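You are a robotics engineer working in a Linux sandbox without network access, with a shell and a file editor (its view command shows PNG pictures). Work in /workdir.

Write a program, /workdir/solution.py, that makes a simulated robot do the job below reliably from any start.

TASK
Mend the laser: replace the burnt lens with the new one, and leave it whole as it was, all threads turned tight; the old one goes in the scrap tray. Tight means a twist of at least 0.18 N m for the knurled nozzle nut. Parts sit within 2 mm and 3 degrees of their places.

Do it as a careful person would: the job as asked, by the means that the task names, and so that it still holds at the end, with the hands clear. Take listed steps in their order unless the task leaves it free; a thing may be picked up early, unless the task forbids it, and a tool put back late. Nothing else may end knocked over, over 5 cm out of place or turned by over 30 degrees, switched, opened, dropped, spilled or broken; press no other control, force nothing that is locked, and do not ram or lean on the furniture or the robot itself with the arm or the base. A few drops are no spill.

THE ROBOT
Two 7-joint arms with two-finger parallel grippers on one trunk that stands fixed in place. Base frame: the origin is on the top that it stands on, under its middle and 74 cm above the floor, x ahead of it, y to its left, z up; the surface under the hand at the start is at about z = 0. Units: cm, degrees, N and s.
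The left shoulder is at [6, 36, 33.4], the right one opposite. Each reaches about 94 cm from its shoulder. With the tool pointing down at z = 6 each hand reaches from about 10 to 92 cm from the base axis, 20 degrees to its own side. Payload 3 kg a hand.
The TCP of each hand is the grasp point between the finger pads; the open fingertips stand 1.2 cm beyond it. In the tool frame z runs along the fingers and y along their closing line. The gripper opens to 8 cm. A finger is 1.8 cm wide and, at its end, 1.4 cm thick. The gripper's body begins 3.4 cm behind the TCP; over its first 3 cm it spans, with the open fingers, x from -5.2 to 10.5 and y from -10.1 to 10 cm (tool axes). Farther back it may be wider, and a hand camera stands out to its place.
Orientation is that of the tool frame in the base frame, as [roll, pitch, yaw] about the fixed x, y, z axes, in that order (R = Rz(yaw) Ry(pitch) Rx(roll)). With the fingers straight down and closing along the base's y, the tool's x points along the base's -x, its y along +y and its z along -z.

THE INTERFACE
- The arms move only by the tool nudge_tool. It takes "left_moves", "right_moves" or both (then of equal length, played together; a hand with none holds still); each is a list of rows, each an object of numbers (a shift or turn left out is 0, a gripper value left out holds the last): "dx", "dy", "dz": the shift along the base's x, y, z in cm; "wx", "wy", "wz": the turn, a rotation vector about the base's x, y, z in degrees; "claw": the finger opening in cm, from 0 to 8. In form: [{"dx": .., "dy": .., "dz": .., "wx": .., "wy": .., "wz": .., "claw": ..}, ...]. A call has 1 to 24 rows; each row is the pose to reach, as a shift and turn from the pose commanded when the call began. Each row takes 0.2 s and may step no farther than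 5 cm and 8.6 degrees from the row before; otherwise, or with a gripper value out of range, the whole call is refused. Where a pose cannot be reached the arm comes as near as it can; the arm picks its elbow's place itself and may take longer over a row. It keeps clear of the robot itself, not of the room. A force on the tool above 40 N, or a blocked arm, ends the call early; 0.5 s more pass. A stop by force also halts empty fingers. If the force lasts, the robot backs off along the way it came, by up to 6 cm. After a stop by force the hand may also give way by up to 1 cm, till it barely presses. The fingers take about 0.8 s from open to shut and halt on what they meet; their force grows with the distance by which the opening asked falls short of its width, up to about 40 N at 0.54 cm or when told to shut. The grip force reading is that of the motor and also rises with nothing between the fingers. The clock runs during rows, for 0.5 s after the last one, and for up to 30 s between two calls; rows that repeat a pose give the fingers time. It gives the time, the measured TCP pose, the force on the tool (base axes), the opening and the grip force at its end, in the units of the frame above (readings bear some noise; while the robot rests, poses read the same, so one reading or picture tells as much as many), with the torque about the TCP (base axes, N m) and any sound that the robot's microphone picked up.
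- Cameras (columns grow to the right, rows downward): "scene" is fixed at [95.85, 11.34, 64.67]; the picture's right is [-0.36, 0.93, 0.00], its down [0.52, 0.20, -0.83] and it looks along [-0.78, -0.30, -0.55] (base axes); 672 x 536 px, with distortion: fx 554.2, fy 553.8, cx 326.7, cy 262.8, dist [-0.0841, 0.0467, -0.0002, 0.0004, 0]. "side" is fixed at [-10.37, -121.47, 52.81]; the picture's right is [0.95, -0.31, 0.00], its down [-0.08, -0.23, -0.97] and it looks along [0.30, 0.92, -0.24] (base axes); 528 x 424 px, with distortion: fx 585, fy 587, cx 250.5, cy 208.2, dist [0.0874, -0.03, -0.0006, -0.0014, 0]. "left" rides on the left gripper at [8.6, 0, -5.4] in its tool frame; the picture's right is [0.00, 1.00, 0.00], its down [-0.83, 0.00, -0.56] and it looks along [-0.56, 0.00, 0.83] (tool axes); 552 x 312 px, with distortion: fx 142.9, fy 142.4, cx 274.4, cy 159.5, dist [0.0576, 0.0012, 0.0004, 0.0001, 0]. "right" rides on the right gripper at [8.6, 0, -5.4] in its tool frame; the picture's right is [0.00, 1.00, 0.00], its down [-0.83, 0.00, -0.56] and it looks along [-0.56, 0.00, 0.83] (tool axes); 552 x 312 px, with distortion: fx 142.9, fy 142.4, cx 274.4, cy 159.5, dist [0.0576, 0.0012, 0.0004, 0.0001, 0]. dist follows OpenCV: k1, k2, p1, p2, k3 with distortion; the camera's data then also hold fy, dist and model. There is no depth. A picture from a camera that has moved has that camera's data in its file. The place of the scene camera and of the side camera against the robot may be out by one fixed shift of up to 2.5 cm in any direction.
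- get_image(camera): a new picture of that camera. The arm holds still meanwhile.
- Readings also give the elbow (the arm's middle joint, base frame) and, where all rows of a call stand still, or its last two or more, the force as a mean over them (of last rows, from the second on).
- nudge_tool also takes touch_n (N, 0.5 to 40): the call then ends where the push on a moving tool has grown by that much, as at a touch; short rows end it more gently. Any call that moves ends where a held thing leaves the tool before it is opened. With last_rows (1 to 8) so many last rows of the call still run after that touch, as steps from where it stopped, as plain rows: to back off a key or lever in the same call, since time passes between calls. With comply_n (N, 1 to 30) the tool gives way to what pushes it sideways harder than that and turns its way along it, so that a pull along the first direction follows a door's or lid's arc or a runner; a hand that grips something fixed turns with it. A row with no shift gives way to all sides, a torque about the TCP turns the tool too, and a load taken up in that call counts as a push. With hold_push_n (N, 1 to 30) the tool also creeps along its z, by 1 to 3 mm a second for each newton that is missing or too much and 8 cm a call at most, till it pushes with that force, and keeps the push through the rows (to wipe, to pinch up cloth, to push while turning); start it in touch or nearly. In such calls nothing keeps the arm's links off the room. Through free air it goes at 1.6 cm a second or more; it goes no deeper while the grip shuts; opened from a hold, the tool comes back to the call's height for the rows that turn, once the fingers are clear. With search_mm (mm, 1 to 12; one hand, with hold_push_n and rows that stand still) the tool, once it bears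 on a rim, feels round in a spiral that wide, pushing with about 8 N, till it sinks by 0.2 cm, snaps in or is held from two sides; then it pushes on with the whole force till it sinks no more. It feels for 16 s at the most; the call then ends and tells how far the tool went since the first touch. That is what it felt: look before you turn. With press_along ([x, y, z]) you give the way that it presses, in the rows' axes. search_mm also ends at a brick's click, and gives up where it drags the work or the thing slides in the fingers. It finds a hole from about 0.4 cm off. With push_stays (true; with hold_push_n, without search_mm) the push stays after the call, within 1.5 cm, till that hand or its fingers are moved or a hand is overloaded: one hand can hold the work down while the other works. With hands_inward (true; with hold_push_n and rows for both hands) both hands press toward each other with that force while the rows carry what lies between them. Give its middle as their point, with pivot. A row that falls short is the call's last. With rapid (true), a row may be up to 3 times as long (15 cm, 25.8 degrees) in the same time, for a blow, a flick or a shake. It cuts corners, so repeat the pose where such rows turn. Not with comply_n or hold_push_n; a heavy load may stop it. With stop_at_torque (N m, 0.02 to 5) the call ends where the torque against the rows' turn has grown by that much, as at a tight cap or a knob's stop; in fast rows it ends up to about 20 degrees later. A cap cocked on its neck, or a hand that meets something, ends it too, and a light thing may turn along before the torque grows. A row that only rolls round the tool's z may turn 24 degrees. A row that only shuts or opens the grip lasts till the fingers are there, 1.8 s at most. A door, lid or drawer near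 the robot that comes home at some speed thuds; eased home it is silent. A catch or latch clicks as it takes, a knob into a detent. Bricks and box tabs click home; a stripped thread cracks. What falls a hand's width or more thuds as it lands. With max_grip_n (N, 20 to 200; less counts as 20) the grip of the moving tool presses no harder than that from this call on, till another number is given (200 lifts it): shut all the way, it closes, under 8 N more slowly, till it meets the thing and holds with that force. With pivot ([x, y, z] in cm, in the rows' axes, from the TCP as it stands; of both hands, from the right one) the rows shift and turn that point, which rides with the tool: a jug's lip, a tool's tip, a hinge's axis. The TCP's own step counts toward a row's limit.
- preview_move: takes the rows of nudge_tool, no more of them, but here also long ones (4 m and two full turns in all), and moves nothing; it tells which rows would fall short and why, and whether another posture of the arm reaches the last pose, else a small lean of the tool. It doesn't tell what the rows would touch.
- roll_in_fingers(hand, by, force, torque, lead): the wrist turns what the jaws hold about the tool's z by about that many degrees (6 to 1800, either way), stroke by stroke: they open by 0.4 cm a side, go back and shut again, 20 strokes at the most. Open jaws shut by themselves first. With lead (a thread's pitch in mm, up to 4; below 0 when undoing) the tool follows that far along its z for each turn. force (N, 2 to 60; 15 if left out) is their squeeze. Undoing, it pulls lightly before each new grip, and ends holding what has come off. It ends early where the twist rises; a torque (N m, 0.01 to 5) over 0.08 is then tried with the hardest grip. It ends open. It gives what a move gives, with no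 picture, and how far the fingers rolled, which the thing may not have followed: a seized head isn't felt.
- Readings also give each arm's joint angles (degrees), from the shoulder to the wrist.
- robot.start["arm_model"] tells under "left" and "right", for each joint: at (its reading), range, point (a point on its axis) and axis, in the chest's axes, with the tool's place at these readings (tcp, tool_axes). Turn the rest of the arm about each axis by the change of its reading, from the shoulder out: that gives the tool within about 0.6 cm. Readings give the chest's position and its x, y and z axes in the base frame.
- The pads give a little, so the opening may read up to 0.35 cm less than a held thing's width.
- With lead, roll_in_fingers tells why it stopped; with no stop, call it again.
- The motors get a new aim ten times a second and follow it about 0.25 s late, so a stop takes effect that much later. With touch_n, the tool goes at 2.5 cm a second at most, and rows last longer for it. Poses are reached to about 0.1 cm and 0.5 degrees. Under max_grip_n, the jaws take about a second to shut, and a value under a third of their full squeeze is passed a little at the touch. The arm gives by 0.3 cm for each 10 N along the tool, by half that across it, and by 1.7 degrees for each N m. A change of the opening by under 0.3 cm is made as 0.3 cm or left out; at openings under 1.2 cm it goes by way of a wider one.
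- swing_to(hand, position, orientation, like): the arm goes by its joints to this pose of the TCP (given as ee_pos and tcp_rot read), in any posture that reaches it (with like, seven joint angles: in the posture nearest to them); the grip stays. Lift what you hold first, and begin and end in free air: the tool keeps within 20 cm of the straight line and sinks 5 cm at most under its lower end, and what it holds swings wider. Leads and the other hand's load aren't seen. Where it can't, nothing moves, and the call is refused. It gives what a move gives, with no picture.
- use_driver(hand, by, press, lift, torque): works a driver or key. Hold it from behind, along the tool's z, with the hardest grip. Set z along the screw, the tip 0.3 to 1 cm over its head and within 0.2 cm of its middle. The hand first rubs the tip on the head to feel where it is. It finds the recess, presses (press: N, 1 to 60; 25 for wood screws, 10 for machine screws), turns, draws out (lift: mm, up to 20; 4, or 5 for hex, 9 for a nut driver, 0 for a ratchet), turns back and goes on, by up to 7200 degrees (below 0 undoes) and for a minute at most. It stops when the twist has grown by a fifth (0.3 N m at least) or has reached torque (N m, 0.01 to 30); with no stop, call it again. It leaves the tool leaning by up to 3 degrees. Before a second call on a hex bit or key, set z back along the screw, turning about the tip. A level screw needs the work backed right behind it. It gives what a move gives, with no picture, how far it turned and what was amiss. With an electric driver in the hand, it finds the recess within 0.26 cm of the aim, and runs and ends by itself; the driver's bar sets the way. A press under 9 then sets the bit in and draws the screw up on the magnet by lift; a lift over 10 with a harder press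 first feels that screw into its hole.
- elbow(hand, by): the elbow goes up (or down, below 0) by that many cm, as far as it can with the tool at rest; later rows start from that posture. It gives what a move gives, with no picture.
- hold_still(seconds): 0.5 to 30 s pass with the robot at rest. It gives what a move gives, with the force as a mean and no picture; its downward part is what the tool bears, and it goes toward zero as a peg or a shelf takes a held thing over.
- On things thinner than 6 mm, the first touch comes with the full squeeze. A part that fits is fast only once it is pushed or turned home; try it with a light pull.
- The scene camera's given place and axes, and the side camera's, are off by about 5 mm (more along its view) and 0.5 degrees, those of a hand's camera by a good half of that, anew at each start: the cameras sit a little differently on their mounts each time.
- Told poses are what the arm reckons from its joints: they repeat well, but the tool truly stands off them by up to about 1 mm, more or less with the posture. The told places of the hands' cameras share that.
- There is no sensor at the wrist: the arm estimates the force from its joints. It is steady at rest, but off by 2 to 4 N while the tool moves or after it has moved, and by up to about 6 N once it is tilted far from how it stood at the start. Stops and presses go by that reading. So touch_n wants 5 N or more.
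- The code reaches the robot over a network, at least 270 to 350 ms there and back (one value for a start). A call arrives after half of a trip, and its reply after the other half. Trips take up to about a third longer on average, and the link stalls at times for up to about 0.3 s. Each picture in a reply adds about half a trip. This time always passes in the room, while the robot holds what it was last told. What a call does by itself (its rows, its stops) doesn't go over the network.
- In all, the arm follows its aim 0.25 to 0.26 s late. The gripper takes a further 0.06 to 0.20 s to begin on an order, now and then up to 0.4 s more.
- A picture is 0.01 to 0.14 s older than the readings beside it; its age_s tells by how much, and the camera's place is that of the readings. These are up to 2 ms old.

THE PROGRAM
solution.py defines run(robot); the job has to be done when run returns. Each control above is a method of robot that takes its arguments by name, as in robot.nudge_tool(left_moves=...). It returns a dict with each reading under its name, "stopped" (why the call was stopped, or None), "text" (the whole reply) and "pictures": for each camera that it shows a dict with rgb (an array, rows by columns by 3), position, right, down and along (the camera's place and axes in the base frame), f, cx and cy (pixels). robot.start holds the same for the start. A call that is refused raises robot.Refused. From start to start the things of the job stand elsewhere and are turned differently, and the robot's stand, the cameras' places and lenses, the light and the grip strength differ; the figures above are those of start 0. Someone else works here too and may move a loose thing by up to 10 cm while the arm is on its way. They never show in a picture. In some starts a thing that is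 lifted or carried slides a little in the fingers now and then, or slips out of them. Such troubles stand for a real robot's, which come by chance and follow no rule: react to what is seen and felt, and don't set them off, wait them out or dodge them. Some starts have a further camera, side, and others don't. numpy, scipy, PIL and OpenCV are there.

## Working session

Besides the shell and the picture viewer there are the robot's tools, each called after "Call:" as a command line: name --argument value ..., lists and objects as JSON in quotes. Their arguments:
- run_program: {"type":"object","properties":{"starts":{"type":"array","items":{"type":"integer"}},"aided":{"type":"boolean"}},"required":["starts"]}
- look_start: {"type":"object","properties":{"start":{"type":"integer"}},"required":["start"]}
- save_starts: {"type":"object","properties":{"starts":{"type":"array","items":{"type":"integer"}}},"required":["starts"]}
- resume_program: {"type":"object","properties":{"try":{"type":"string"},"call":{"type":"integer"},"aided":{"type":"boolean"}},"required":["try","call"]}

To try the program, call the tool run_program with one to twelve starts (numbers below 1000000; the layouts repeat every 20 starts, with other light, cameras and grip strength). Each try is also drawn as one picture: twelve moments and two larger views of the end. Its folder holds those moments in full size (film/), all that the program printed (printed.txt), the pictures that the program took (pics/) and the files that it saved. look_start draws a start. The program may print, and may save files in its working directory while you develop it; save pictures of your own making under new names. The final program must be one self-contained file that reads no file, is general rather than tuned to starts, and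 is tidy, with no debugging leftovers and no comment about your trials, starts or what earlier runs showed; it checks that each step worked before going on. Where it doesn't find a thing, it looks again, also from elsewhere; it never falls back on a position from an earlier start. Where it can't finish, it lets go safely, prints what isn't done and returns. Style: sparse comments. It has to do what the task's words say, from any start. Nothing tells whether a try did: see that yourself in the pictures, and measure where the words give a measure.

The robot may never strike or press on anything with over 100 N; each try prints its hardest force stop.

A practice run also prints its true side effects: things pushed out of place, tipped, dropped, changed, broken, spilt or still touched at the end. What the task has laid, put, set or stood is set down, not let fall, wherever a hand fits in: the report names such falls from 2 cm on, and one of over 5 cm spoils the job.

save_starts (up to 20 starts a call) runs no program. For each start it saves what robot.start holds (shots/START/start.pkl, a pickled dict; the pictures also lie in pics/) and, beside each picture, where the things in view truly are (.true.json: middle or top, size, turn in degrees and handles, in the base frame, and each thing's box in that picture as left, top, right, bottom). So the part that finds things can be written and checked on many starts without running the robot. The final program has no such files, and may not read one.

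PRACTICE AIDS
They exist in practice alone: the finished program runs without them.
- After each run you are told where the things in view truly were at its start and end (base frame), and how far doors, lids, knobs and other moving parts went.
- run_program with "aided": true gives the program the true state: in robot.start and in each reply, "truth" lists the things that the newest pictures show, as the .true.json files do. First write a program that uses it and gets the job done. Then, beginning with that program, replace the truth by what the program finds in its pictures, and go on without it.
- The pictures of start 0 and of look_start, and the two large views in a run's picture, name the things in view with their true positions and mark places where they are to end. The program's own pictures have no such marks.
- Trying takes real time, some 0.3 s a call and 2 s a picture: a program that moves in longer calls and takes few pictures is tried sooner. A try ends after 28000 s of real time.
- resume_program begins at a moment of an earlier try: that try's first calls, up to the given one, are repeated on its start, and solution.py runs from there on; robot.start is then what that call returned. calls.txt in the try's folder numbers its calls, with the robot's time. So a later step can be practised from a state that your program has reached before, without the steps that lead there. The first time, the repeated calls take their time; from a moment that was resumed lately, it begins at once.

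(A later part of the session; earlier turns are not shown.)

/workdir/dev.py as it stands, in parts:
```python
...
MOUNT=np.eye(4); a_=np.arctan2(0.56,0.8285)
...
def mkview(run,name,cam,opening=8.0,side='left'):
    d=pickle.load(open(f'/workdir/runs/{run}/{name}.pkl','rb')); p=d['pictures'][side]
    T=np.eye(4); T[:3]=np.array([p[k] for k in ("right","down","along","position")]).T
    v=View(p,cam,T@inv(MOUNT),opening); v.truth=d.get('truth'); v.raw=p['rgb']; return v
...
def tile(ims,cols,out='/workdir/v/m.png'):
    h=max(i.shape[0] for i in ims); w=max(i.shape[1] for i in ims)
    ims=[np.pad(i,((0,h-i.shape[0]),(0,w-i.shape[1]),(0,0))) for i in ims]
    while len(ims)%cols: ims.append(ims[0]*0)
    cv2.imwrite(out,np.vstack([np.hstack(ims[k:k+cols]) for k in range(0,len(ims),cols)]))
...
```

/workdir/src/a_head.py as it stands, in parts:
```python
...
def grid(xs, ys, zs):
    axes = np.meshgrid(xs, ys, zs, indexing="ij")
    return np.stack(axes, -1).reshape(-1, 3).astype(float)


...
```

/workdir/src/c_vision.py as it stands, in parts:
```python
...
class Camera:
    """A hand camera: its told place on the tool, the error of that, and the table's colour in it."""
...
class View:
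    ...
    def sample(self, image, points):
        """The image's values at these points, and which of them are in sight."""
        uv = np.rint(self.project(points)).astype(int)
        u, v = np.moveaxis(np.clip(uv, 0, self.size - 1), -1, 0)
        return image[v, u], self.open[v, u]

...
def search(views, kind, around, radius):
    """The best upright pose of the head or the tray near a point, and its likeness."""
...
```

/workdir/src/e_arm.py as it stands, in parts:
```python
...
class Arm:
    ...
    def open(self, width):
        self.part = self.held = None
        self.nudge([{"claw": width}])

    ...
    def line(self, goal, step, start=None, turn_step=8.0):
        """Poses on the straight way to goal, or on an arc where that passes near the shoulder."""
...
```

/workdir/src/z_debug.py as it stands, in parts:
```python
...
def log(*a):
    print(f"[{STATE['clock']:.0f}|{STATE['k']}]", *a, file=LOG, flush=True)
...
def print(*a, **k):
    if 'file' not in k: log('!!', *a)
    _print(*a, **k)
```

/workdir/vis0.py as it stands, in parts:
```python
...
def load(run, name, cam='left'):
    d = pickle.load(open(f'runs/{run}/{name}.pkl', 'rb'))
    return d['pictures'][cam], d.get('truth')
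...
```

Call:
run_program --starts '[9]' --aided true

```text
start 9: the program ran to its end; ended at 56 s after 32 calls; force stops 0; side effects: none; picture: runs/021_start9/film.png
truly, at the start (base frame, cm): lens middle [35.2, -19.2, 1.0], turned -6.0 degrees; pressure ring middle [26.0, -6.0, 8.1], turned -90.0 degrees; gas nozzle middle [26.0, -6.0, 12.0], turned -90.0 degrees; knurled nozzle nut middle [26.0, -0.5, 10.6], turned -90.0 degrees; knurled nozzle nut middle [26.0, -11.5, 10.6], turned -90.0 degrees; burnt lens middle [26.0, -6.0, 6.9], turned -90.0 degrees; scrap tray top [26.0, 24.0, 0.4], turned -90.0 degrees; leaflet middle [53.1, 4.9, 13.3], turned -86.0 degrees; torch middle [63.0, 38.0, 2.2], turned -70.0 degrees
truly, at the end (base frame, cm): lens middle [35.2, -19.2, 1.0], turned -6.0 degrees; pressure ring middle [26.0, -6.0, 8.1], turned -90.0 degrees; gas nozzle middle [26.0, -6.0, 12.0], turned -90.0 degrees; knurled nozzle nut middle [26.0, -0.5, 10.6], turned -90.0 degrees; knurled nozzle nut middle [26.0, -11.5, 10.6], turned -90.0 degrees; burnt lens middle [26.0, -6.0, 6.9], turned -90.0 degrees; scrap tray top [26.0, 24.0, 0.4], turned -90.0 degrees; leaflet middle [53.1, 4.9, 13.3], turned -86.0 degrees; scrap tray middle [26.0, 24.0, 1.4], turned -90.0 degrees; torch middle [63.0, 38.0, 2.2], turned -70.0 degrees
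.95] yaw -26.5 tilt 0.2 [ 51.   2.  21. 134.  -1.  44.  46.] [9.31, 27.3, 64.71] None []
rolled 26.3 [ 21.9  -12.    21.98] yaw -167.0 tilt 0.4 [ 47.   2.  25. 135.  -1.  43. -94.] [9.31, 27.41, 64.7] None []
swing 0 27.9 [ 21.89 -11.99  21.91] yaw -166.9 tilt 0.4 [ 47.   2.  25. 135.  -1.  43. -94.] [9.31, 27.41, 64.7] None []
swing 40 29.3 [ 21.89 -11.99  21.92] yaw -167.0 tilt 0.4 [ 47.   2.  25. 135.  -1.  43. -94.] [9.31, 27.41, 64.7] None []
swing 80 31.8 [ 21.9  -11.96  21.91] yaw -166.9 tilt 0.2 [ -6.   8.  77. 134. -11.  44. -87.] [12.99, 28.59, 64.39] None []
swing 0 34.7 [ 21.89 -11.97  21.93] yaw -167.0 tilt 0.2 [ 59.   2.  12. 134.  -1.  44. -95.] [9.1, 27.28, 64.71] None []
rolled 36.7 [ 21.96 -11.95  21.87] yaw -26.2 tilt 0.2 [ 59.   2.  12. 135.  -1.  43.  46.] [9.1, 27.28, 64.71] None []
elbow 37.8 [ 21.96 -11.94  21.87] yaw -26.8 tilt 0.2 [ 59.   2.  12. 135.  -1.  43.  45.] [9.1, 27.28, 64.71] None ['left hand out of reach, approached as far as the arm can: row 1']
elbow 38.9 [ 21.96 -11.95  21.87] yaw -26.8 tilt 0.2 [ 59.   2.  12. 135.  -1.  43.  45.] [9.1, 27.28, 64.71] None ['left hand out of reach, approached as far as the arm can: row 1']
moved 41.7 [37.94 14.05 22.04] yaw 10.1 tilt 0.5 [ 43. -18.  -9. 156.  -4.  42.  48.] [5.61, 38.09, 65.99] None []
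swing 0 43.0 [37.93 14.03 22.04] yaw 10.1 tilt 0.5 [ 36. -17.  -2. 156.  -1.  42.  45.] [4.91, 37.08, 66.02] None []
rolled 45.0 [37.9  14.07 22.  ] yaw -130.3 tilt 0.8 [ 54. -19. -21. 156. -10.  41. -88.] [6.62, 40.1, 65.79] None []
swing 0 46.4 [37.9  14.07 21.99] yaw -130.2 tilt 0.6 [ 42. -18.  -8. 156.  -4.  41. -93.] [5.28, 38.21, 65.99] None []
swing 40 48.2 [37.91 14.09 21.99] yaw -130.2 tilt 0.5 [  11.  -20.   25.  156.   12.   42. -105.] [1.91, 33.2, 65.71] None []
swing 80 49.7 [37.9  14.1  21.96] yaw -130.2 tilt 0.5 [  -5.  -23.   42.  156.   22.   44. -112.] [-0.29, 29.91, 64.89] None []
swing 0 51.5 [37.88 14.06 21.99] yaw -130.2 tilt 0.7 [  20.  -18.   15.  156.    7.   41. -101.] [2.9, 34.8, 65.91] None []
rolled 53.5 [37.91 14.08 21.93] yaw 10.5 tilt 0.6 [ -3. -22.  39. 155.  19.  44.  31.] [0.59, 30.49, 65.09] None []
elbow 54.8 [37.92 14.1  21.99] yaw 9.9 tilt 0.6 [ 10. -19.  26. 156.  12.  43.  36.] [2.11, 33.01, 65.7] None ['left hand out of reach, approached as far as the arm can: row 1']
elbow 55.9 [37.92 14.1  21.99] yaw 9.9 tilt 0.6 [ 10. -19.  26. 156.  12.  43.  36.] [2.11, 33.01, 65.7] None ['left hand out of reach, approached as far as the arm can: row 1']
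```

```bash
cd /workdir; head -12 runs/021_start9/printed.txt | cut -c1-200; cat > /tmp/w1.py <<'E'
exec(open('/workdir/dev.py').read())
ims=[]
for s in range(20):
    d=pickle.load(open(f'/workdir/shots/{s}/start.pkl','rb'))
    p=d['pictures']['left']; v=View(p,Camera(MOUNT.copy()),8.0)
    xs=np.arange(90,-20,-0.4); ys=np.arange(85,-30,-0.4)
    P=grid(xs,ys,0); val,seen=v.sample(p['rgb'],P)
    im=np.ascontiguousarray((val*seen[:,None]).reshape(len(xs),len(ys),3)[...,::-1].astype(np.uint8))
    for y in (50,60,70): cv2.line(im,(int((85-y)/0.4),0),(int((85-y)/0.4),12),(0,0,255))
    for y in (50,60,70): cv2.line(im,(int((85-y)/0.4),150),(int((85-y)/0.4),162),(0,0,255))
    t=json.load(open(f'/workdir/shots/{s}/pics/000_scene.true.json'))['things']
    h=[x['centre'] for x in t if x['name']=='gas nozzle']
    cv2.putText(im,f'{s} {h[0][:2] if h else ""}',(5,265),0,0.5,(0,255,255))
    ims.append(im)
tile(ims,5)
E
python3 /tmp/w1.py
```

```text
start 0.0 [62.68 19.16 32.53] yaw -0.0 tilt 0.1 [ 11.   8.   6. 110.  -1.  63.  17.] [18.0, 32.8, 63.61] None []
swing 0 1.0 [62.68 19.16 32.53] yaw -0.0 tilt 0.1 [ 11.   8.   6. 110.  -1.  63.  17.] [18.0, 32.8, 63.61] None []
swing 0 2.0 [62.68 19.16 32.53] yaw -0.0 tilt 0.1 [ 11.   8.   6. 110.  -1.  63.  17.] [18.0, 32.8, 63.61] None []
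moved 5.2 [33.97 -3.03 29.96] yaw -9.3 tilt 0.2 [ 34. -10.  19. 134.   4.  55.  42.] [6.3, 32.46, 65.89] None []
swing 0 6.7 [33.99 -3.01 29.96] yaw -9.3 tilt 0.2 [ 52.  -9.   3. 134.   1.  55.  44.] [7.61, 33.41, 65.91] None []
rolled 8.7 [34.01 -3.03 29.95] yaw -149.8 tilt 0.2 [ 59.  -9.  -4. 134.  -1.  55. -95.] [8.09, 33.69, 65.9] None []
swing 0 9.9 [33.98 -3.06 29.94] yaw -149.8 tilt 0.2 [ 54.  -9.   0. 134.   0.  55. -96.] [7.8, 33.48, 65.92] None []
swing 40 11.9 [34.01 -3.08 29.96] yaw -149.7 tilt 0.1 [  17.  -11.   36.  134.    8.   56. -102.] [4.79, 31.31, 65.7] None []
swing 80 13.7 [34.   -3.12 29.94] yaw -149.8 tilt 0.3 [ -10.  -20.   61.  134.   20.   58. -111.] [0.39, 27.71, 64.49] None []
swing 0 16.1 [33.98 -3.14 29.95] yaw -149.9 tilt 0.4 [ 39. -10.  15. 134.   3.  55. -98.] [6.6, 32.7, 65.89] None []
rolled 18.1 [34.02 -3.15 29.94] yaw -9.4 tilt 0.1 [ 27. -10.  27. 134.   6.  56.  41.] [5.91, 31.88, 65.8] None []
elbow 19.2 [34.03 -3.14 29.93] yaw -9.9 tilt 0.2 [ 27. -10.  27. 134.   6.  56.  40.] [5.91, 31.88, 65.8] None ['left hand out of reach, approached as far as the arm can: row 1']Traceback (most recent call last):
  File "/tmp/w1.py", line 5, in <module>
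    p=d['pictures']['left']; v=View(p,Camera(MOUNT.copy()),8.0)
                               ~~~~^^^^^^^^^^^^^^^^^^^^^^^^^^^^
  File "<string>", line 263, in __init__
  File "<string>", line 299, in _colours
ValueError: attempt to get argmax of an empty sequence
```

View /workdir/v/m.png

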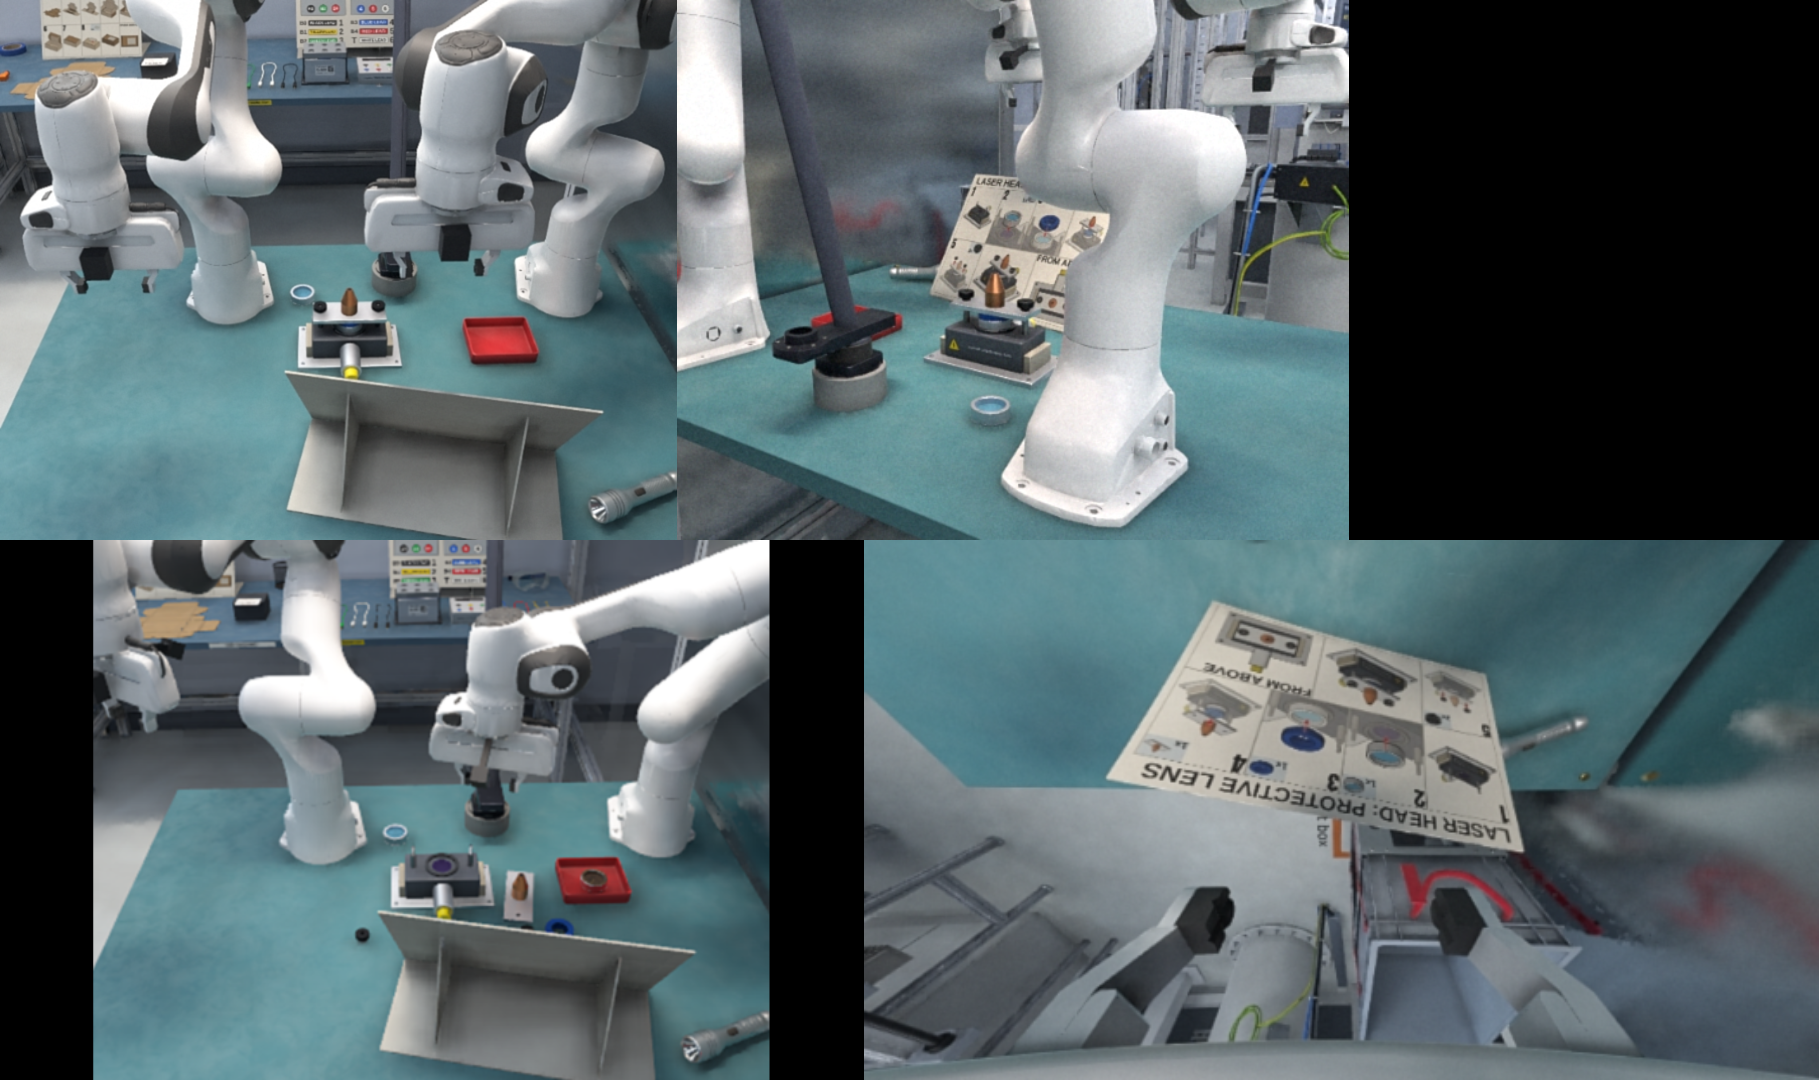

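```bash
cd /workdir; sed -i "s/v=View(p,Camera(MOUNT.copy()),8.0)/cam=Camera(MOUNT.copy()); cam.table=np.zeros(3); v=View(p,cam,8.0)/" /tmp/w1.py; python3 /tmp/w1.py
```

```text
(no output)
```

View /workdir/v/m.png

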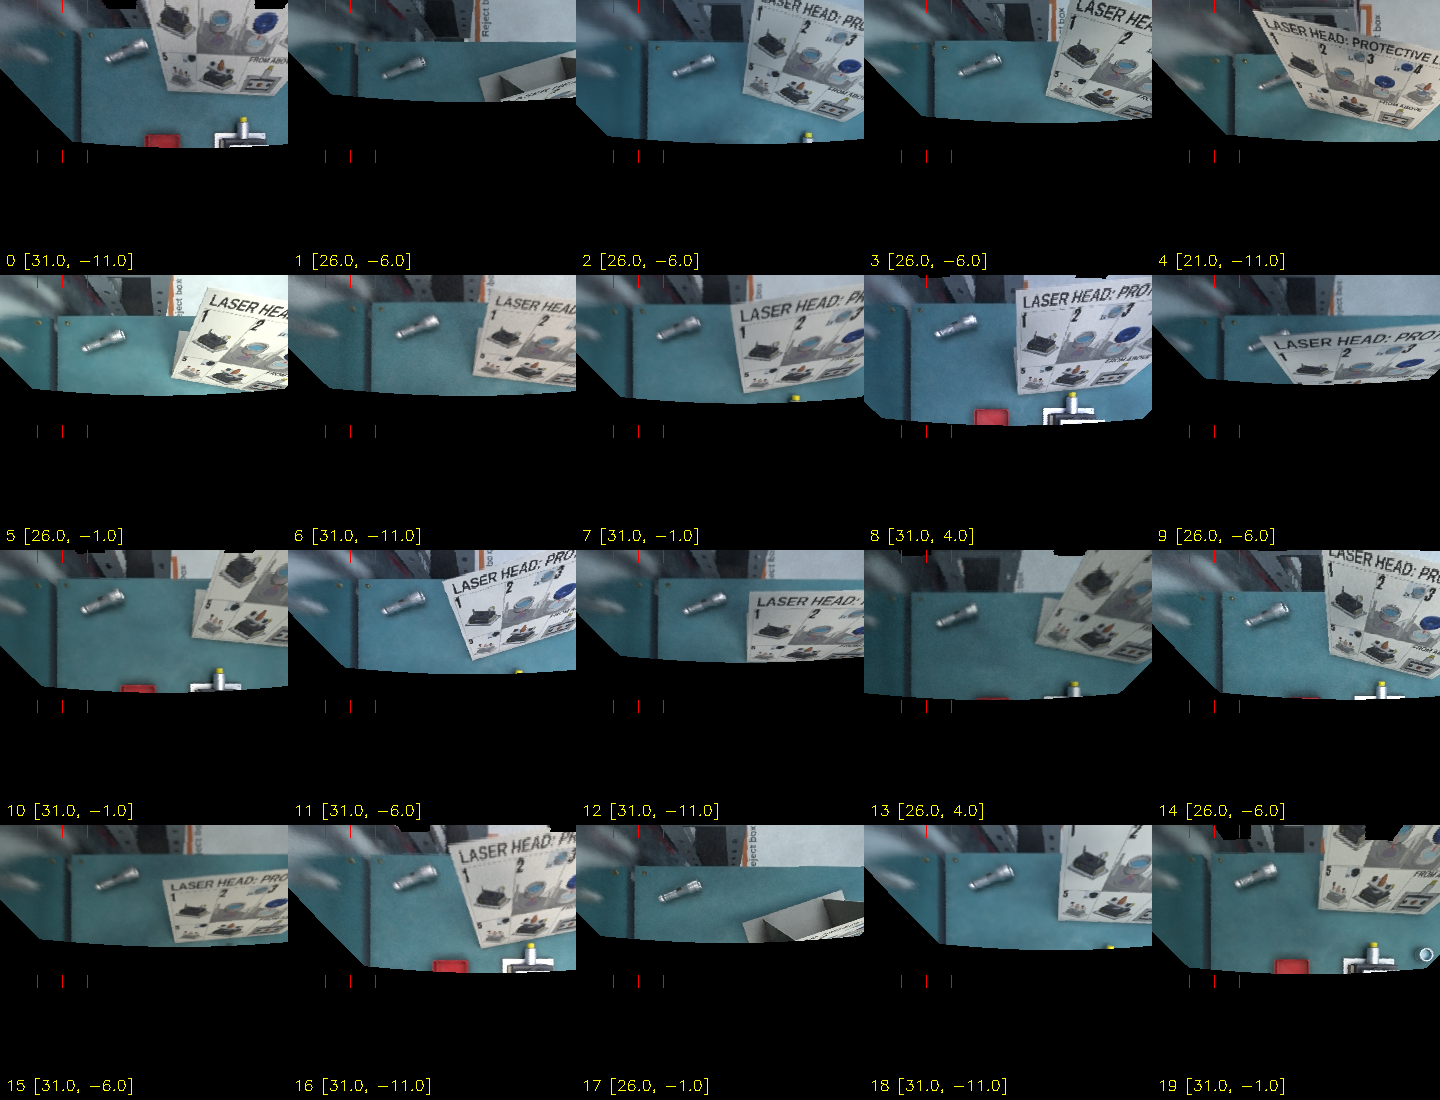

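```bash
cd /workdir; for r in runs/020_*; do echo $r feel_in $(grep -c feel_in $r/log.txt) tightensteps $(grep -c 'stroke<tighten' $r/log.txt) regrips $(grep -c 'regrip<tighten' $r/log.txt) '!!' $(grep -c '!!' $r/log.txt); done; python3 - <<'E'
import re,json
import numpy as np
L=open('/workdir/runs/020_start15/log.txt').read().split('\n')
for l in L:
    m=re.search(r'\] +([lr]) (\S+) \[ *([-\d.]+) +([-\d.]+) +([-\d.]+) *\] yaw (\S+)',l)
    if m and float(m[3])>38 and float(m[5])<32: print(l[:200])
E
python3 -c "
import json;print([t for t in json.load(open('/workdir/shots/15/pics/000_scene.true.json'))['things'] if t['name'] in('leaflet','lens')])"
```

```text
runs/020_start0 feel_in 0 tightensteps 0 regrips 0 !! 17
runs/020_start11 feel_in 0 tightensteps 74 regrips 6 !! 1
runs/020_start12 feel_in 0 tightensteps 49 regrips 5 !! 1
runs/020_start13 feel_in 1 tightensteps 47 regrips 5 !! 4
runs/020_start15 feel_in 0 tightensteps 30 regrips 3 !! 1
runs/020_start16 feel_in 1 tightensteps 34 regrips 4 !! 1
runs/020_start18 feel_in 0 tightensteps 0 regrips 0 !! 1
runs/020_start19 feel_in 0 tightensteps 33 regrips 3 !! 1
runs/020_start2 feel_in 0 tightensteps 30 regrips 3 !! 1
runs/020_start4 feel_in 0 tightensteps 0 regrips 0 !! 15
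runs/020_start5 feel_in 0 tightensteps 35 regrips 5 !! 1
runs/020_start9 feel_in 0 tightensteps 0 regrips 0 !! 15
[401|180]    l move<travel<park [38.18 12.05 15.62] yaw -115.3 tilt 40.6 F [-0.1, 0.9, -1.6] Tz 0.07 w 5.02 g 40.7 q1,3,7 29 21 -33 el [13 28 64]  
[404|181]    l move<travel<park [50.48 31.67 15.56] yaw -30.3 tilt 40.7 F [-0.2, -0.9, -0.6] Tz -0.1 w 5.02 g 41.1 q1,3,7 9 2 -12 el [25 33 60]  
[406|182]    l move<travel<park [50.54 31.7   4.68] yaw -29.7 tilt 41.0 F [-0.4, -1.3, -0.8] Tz -0.11 w 5.02 g 40.3 q1,3,7 9 2 -10 el [30 32 55]  
[408|183]    l move<set_down<park [50.48 31.66  3.11] yaw -30.3 tilt 40.9 F [-0.8, -1.5, -0.8] Tz -0.04 w 5.02 g 41.0 q1,3,7 9 1 -9 el [31 32 54]  
[412|184]    l lower<set_down<park [50.52 31.73  1.69] yaw -30.2 tilt 40.9 F [-0.5, -0.9, 0.4] Tz 0.05 w 5.02 g 40.6 q1,3,7 9 1 -9 el [32 32 53] stopped in row 12 (left hand): the force on the tool ch
[413|185]    l open<set_down<park [50.52 31.73  1.69] yaw -30.2 tilt 40.9 F [-0.6, -1.0, -0.3] Tz 0.04 w 6.71 g 0.1 q1,3,7 9 1 -9 el [32 32 53]  
[415|186]    l move<set_down<park [50.49 31.71  6.23] yaw -30.2 tilt 40.9 F [-1.4, -1.2, -0.8] Tz -0.48 w 6.71 g 0.0 q1,3,7 9 2 -10 el [29 32 56]  
[420|189]    l move<travel<pick_up [50.16 31.95  4.67] yaw -89.7 tilt 0.4 F [-0.3, 0.0, -0.8] Tz 0.06 w 6.71 g 0.1 q1,3,7 -15 16 -70 el [24 38 60]  
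[423|191]    l move<descend_onto<pick_up [50.02 31.84  2.45] yaw -89.7 tilt 0.3 F [0.5, 0.1, -1.0] Tz 0.24 w 6.71 g 0.1 q1,3,7 -11 12 -66 el [26 38 59]  
[425|192]    l move<descend_onto<pick_up [50.04 31.86  1.95] yaw -90.1 tilt 0.2 F [0.0, -0.1, -0.3] Tz 0.2 w 6.71 g 0.1 q1,3,7 -11 12 -66 el [27 38 59]  
[426|193]    l settle<descend_onto<pick_up [49.99 31.88  1.96] yaw -90.1 tilt 0.4 F [0.0, -0.4, 0.0] Tz 0.13 w 6.71 g 0.0 q1,3,7 -12 12 -67 el [27 39 59]  
[428|194]    l close<grip<pick_up [50.   31.9   1.97] yaw -90.1 tilt 0.4 F [-0.2, -0.2, 0.0] Tz 0.14 w 4.99 g 41.4 q1,3,7 -12 12 -67 el [26 39 59]  
[430|195]    l move<pick_up<transfer [50.04 31.91  5.01] yaw -90.1 tilt 0.4 F [-1.3, -0.7, -0.8] Tz -0.16 w 4.99 g 41.2 q1,3,7 -16 17 -70 el [24 39 60]  
[432|196]    l move<travel<install [50.01 31.9  14.95] yaw -90.1 tilt 0.4 F [-0.3, -0.1, -1.6] Tz -0.13 w 4.99 g 41.1 q1,3,7 -23 28 -84 el [15 36 65]  
[{'name': 'lens', 'centre': [15.8, -24.2, 1.0], 'size': [5.2, 5.2, 1.9], 'yaw': 79.0, 'tilt': 0, 'foot_top_z': [0.0, 1.9], 'box': [372, 380, 406, 410]}, {'name': 'leaflet', 'centre': [55.0, -4.5, 13.3], 'size': [42.0, 19.3, 26.5], 'yaw': -85.0, 'tilt': 0, 'foot_top_z': [0.0, 26.5], 'box': [18, 171, 262, 426]}]
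```

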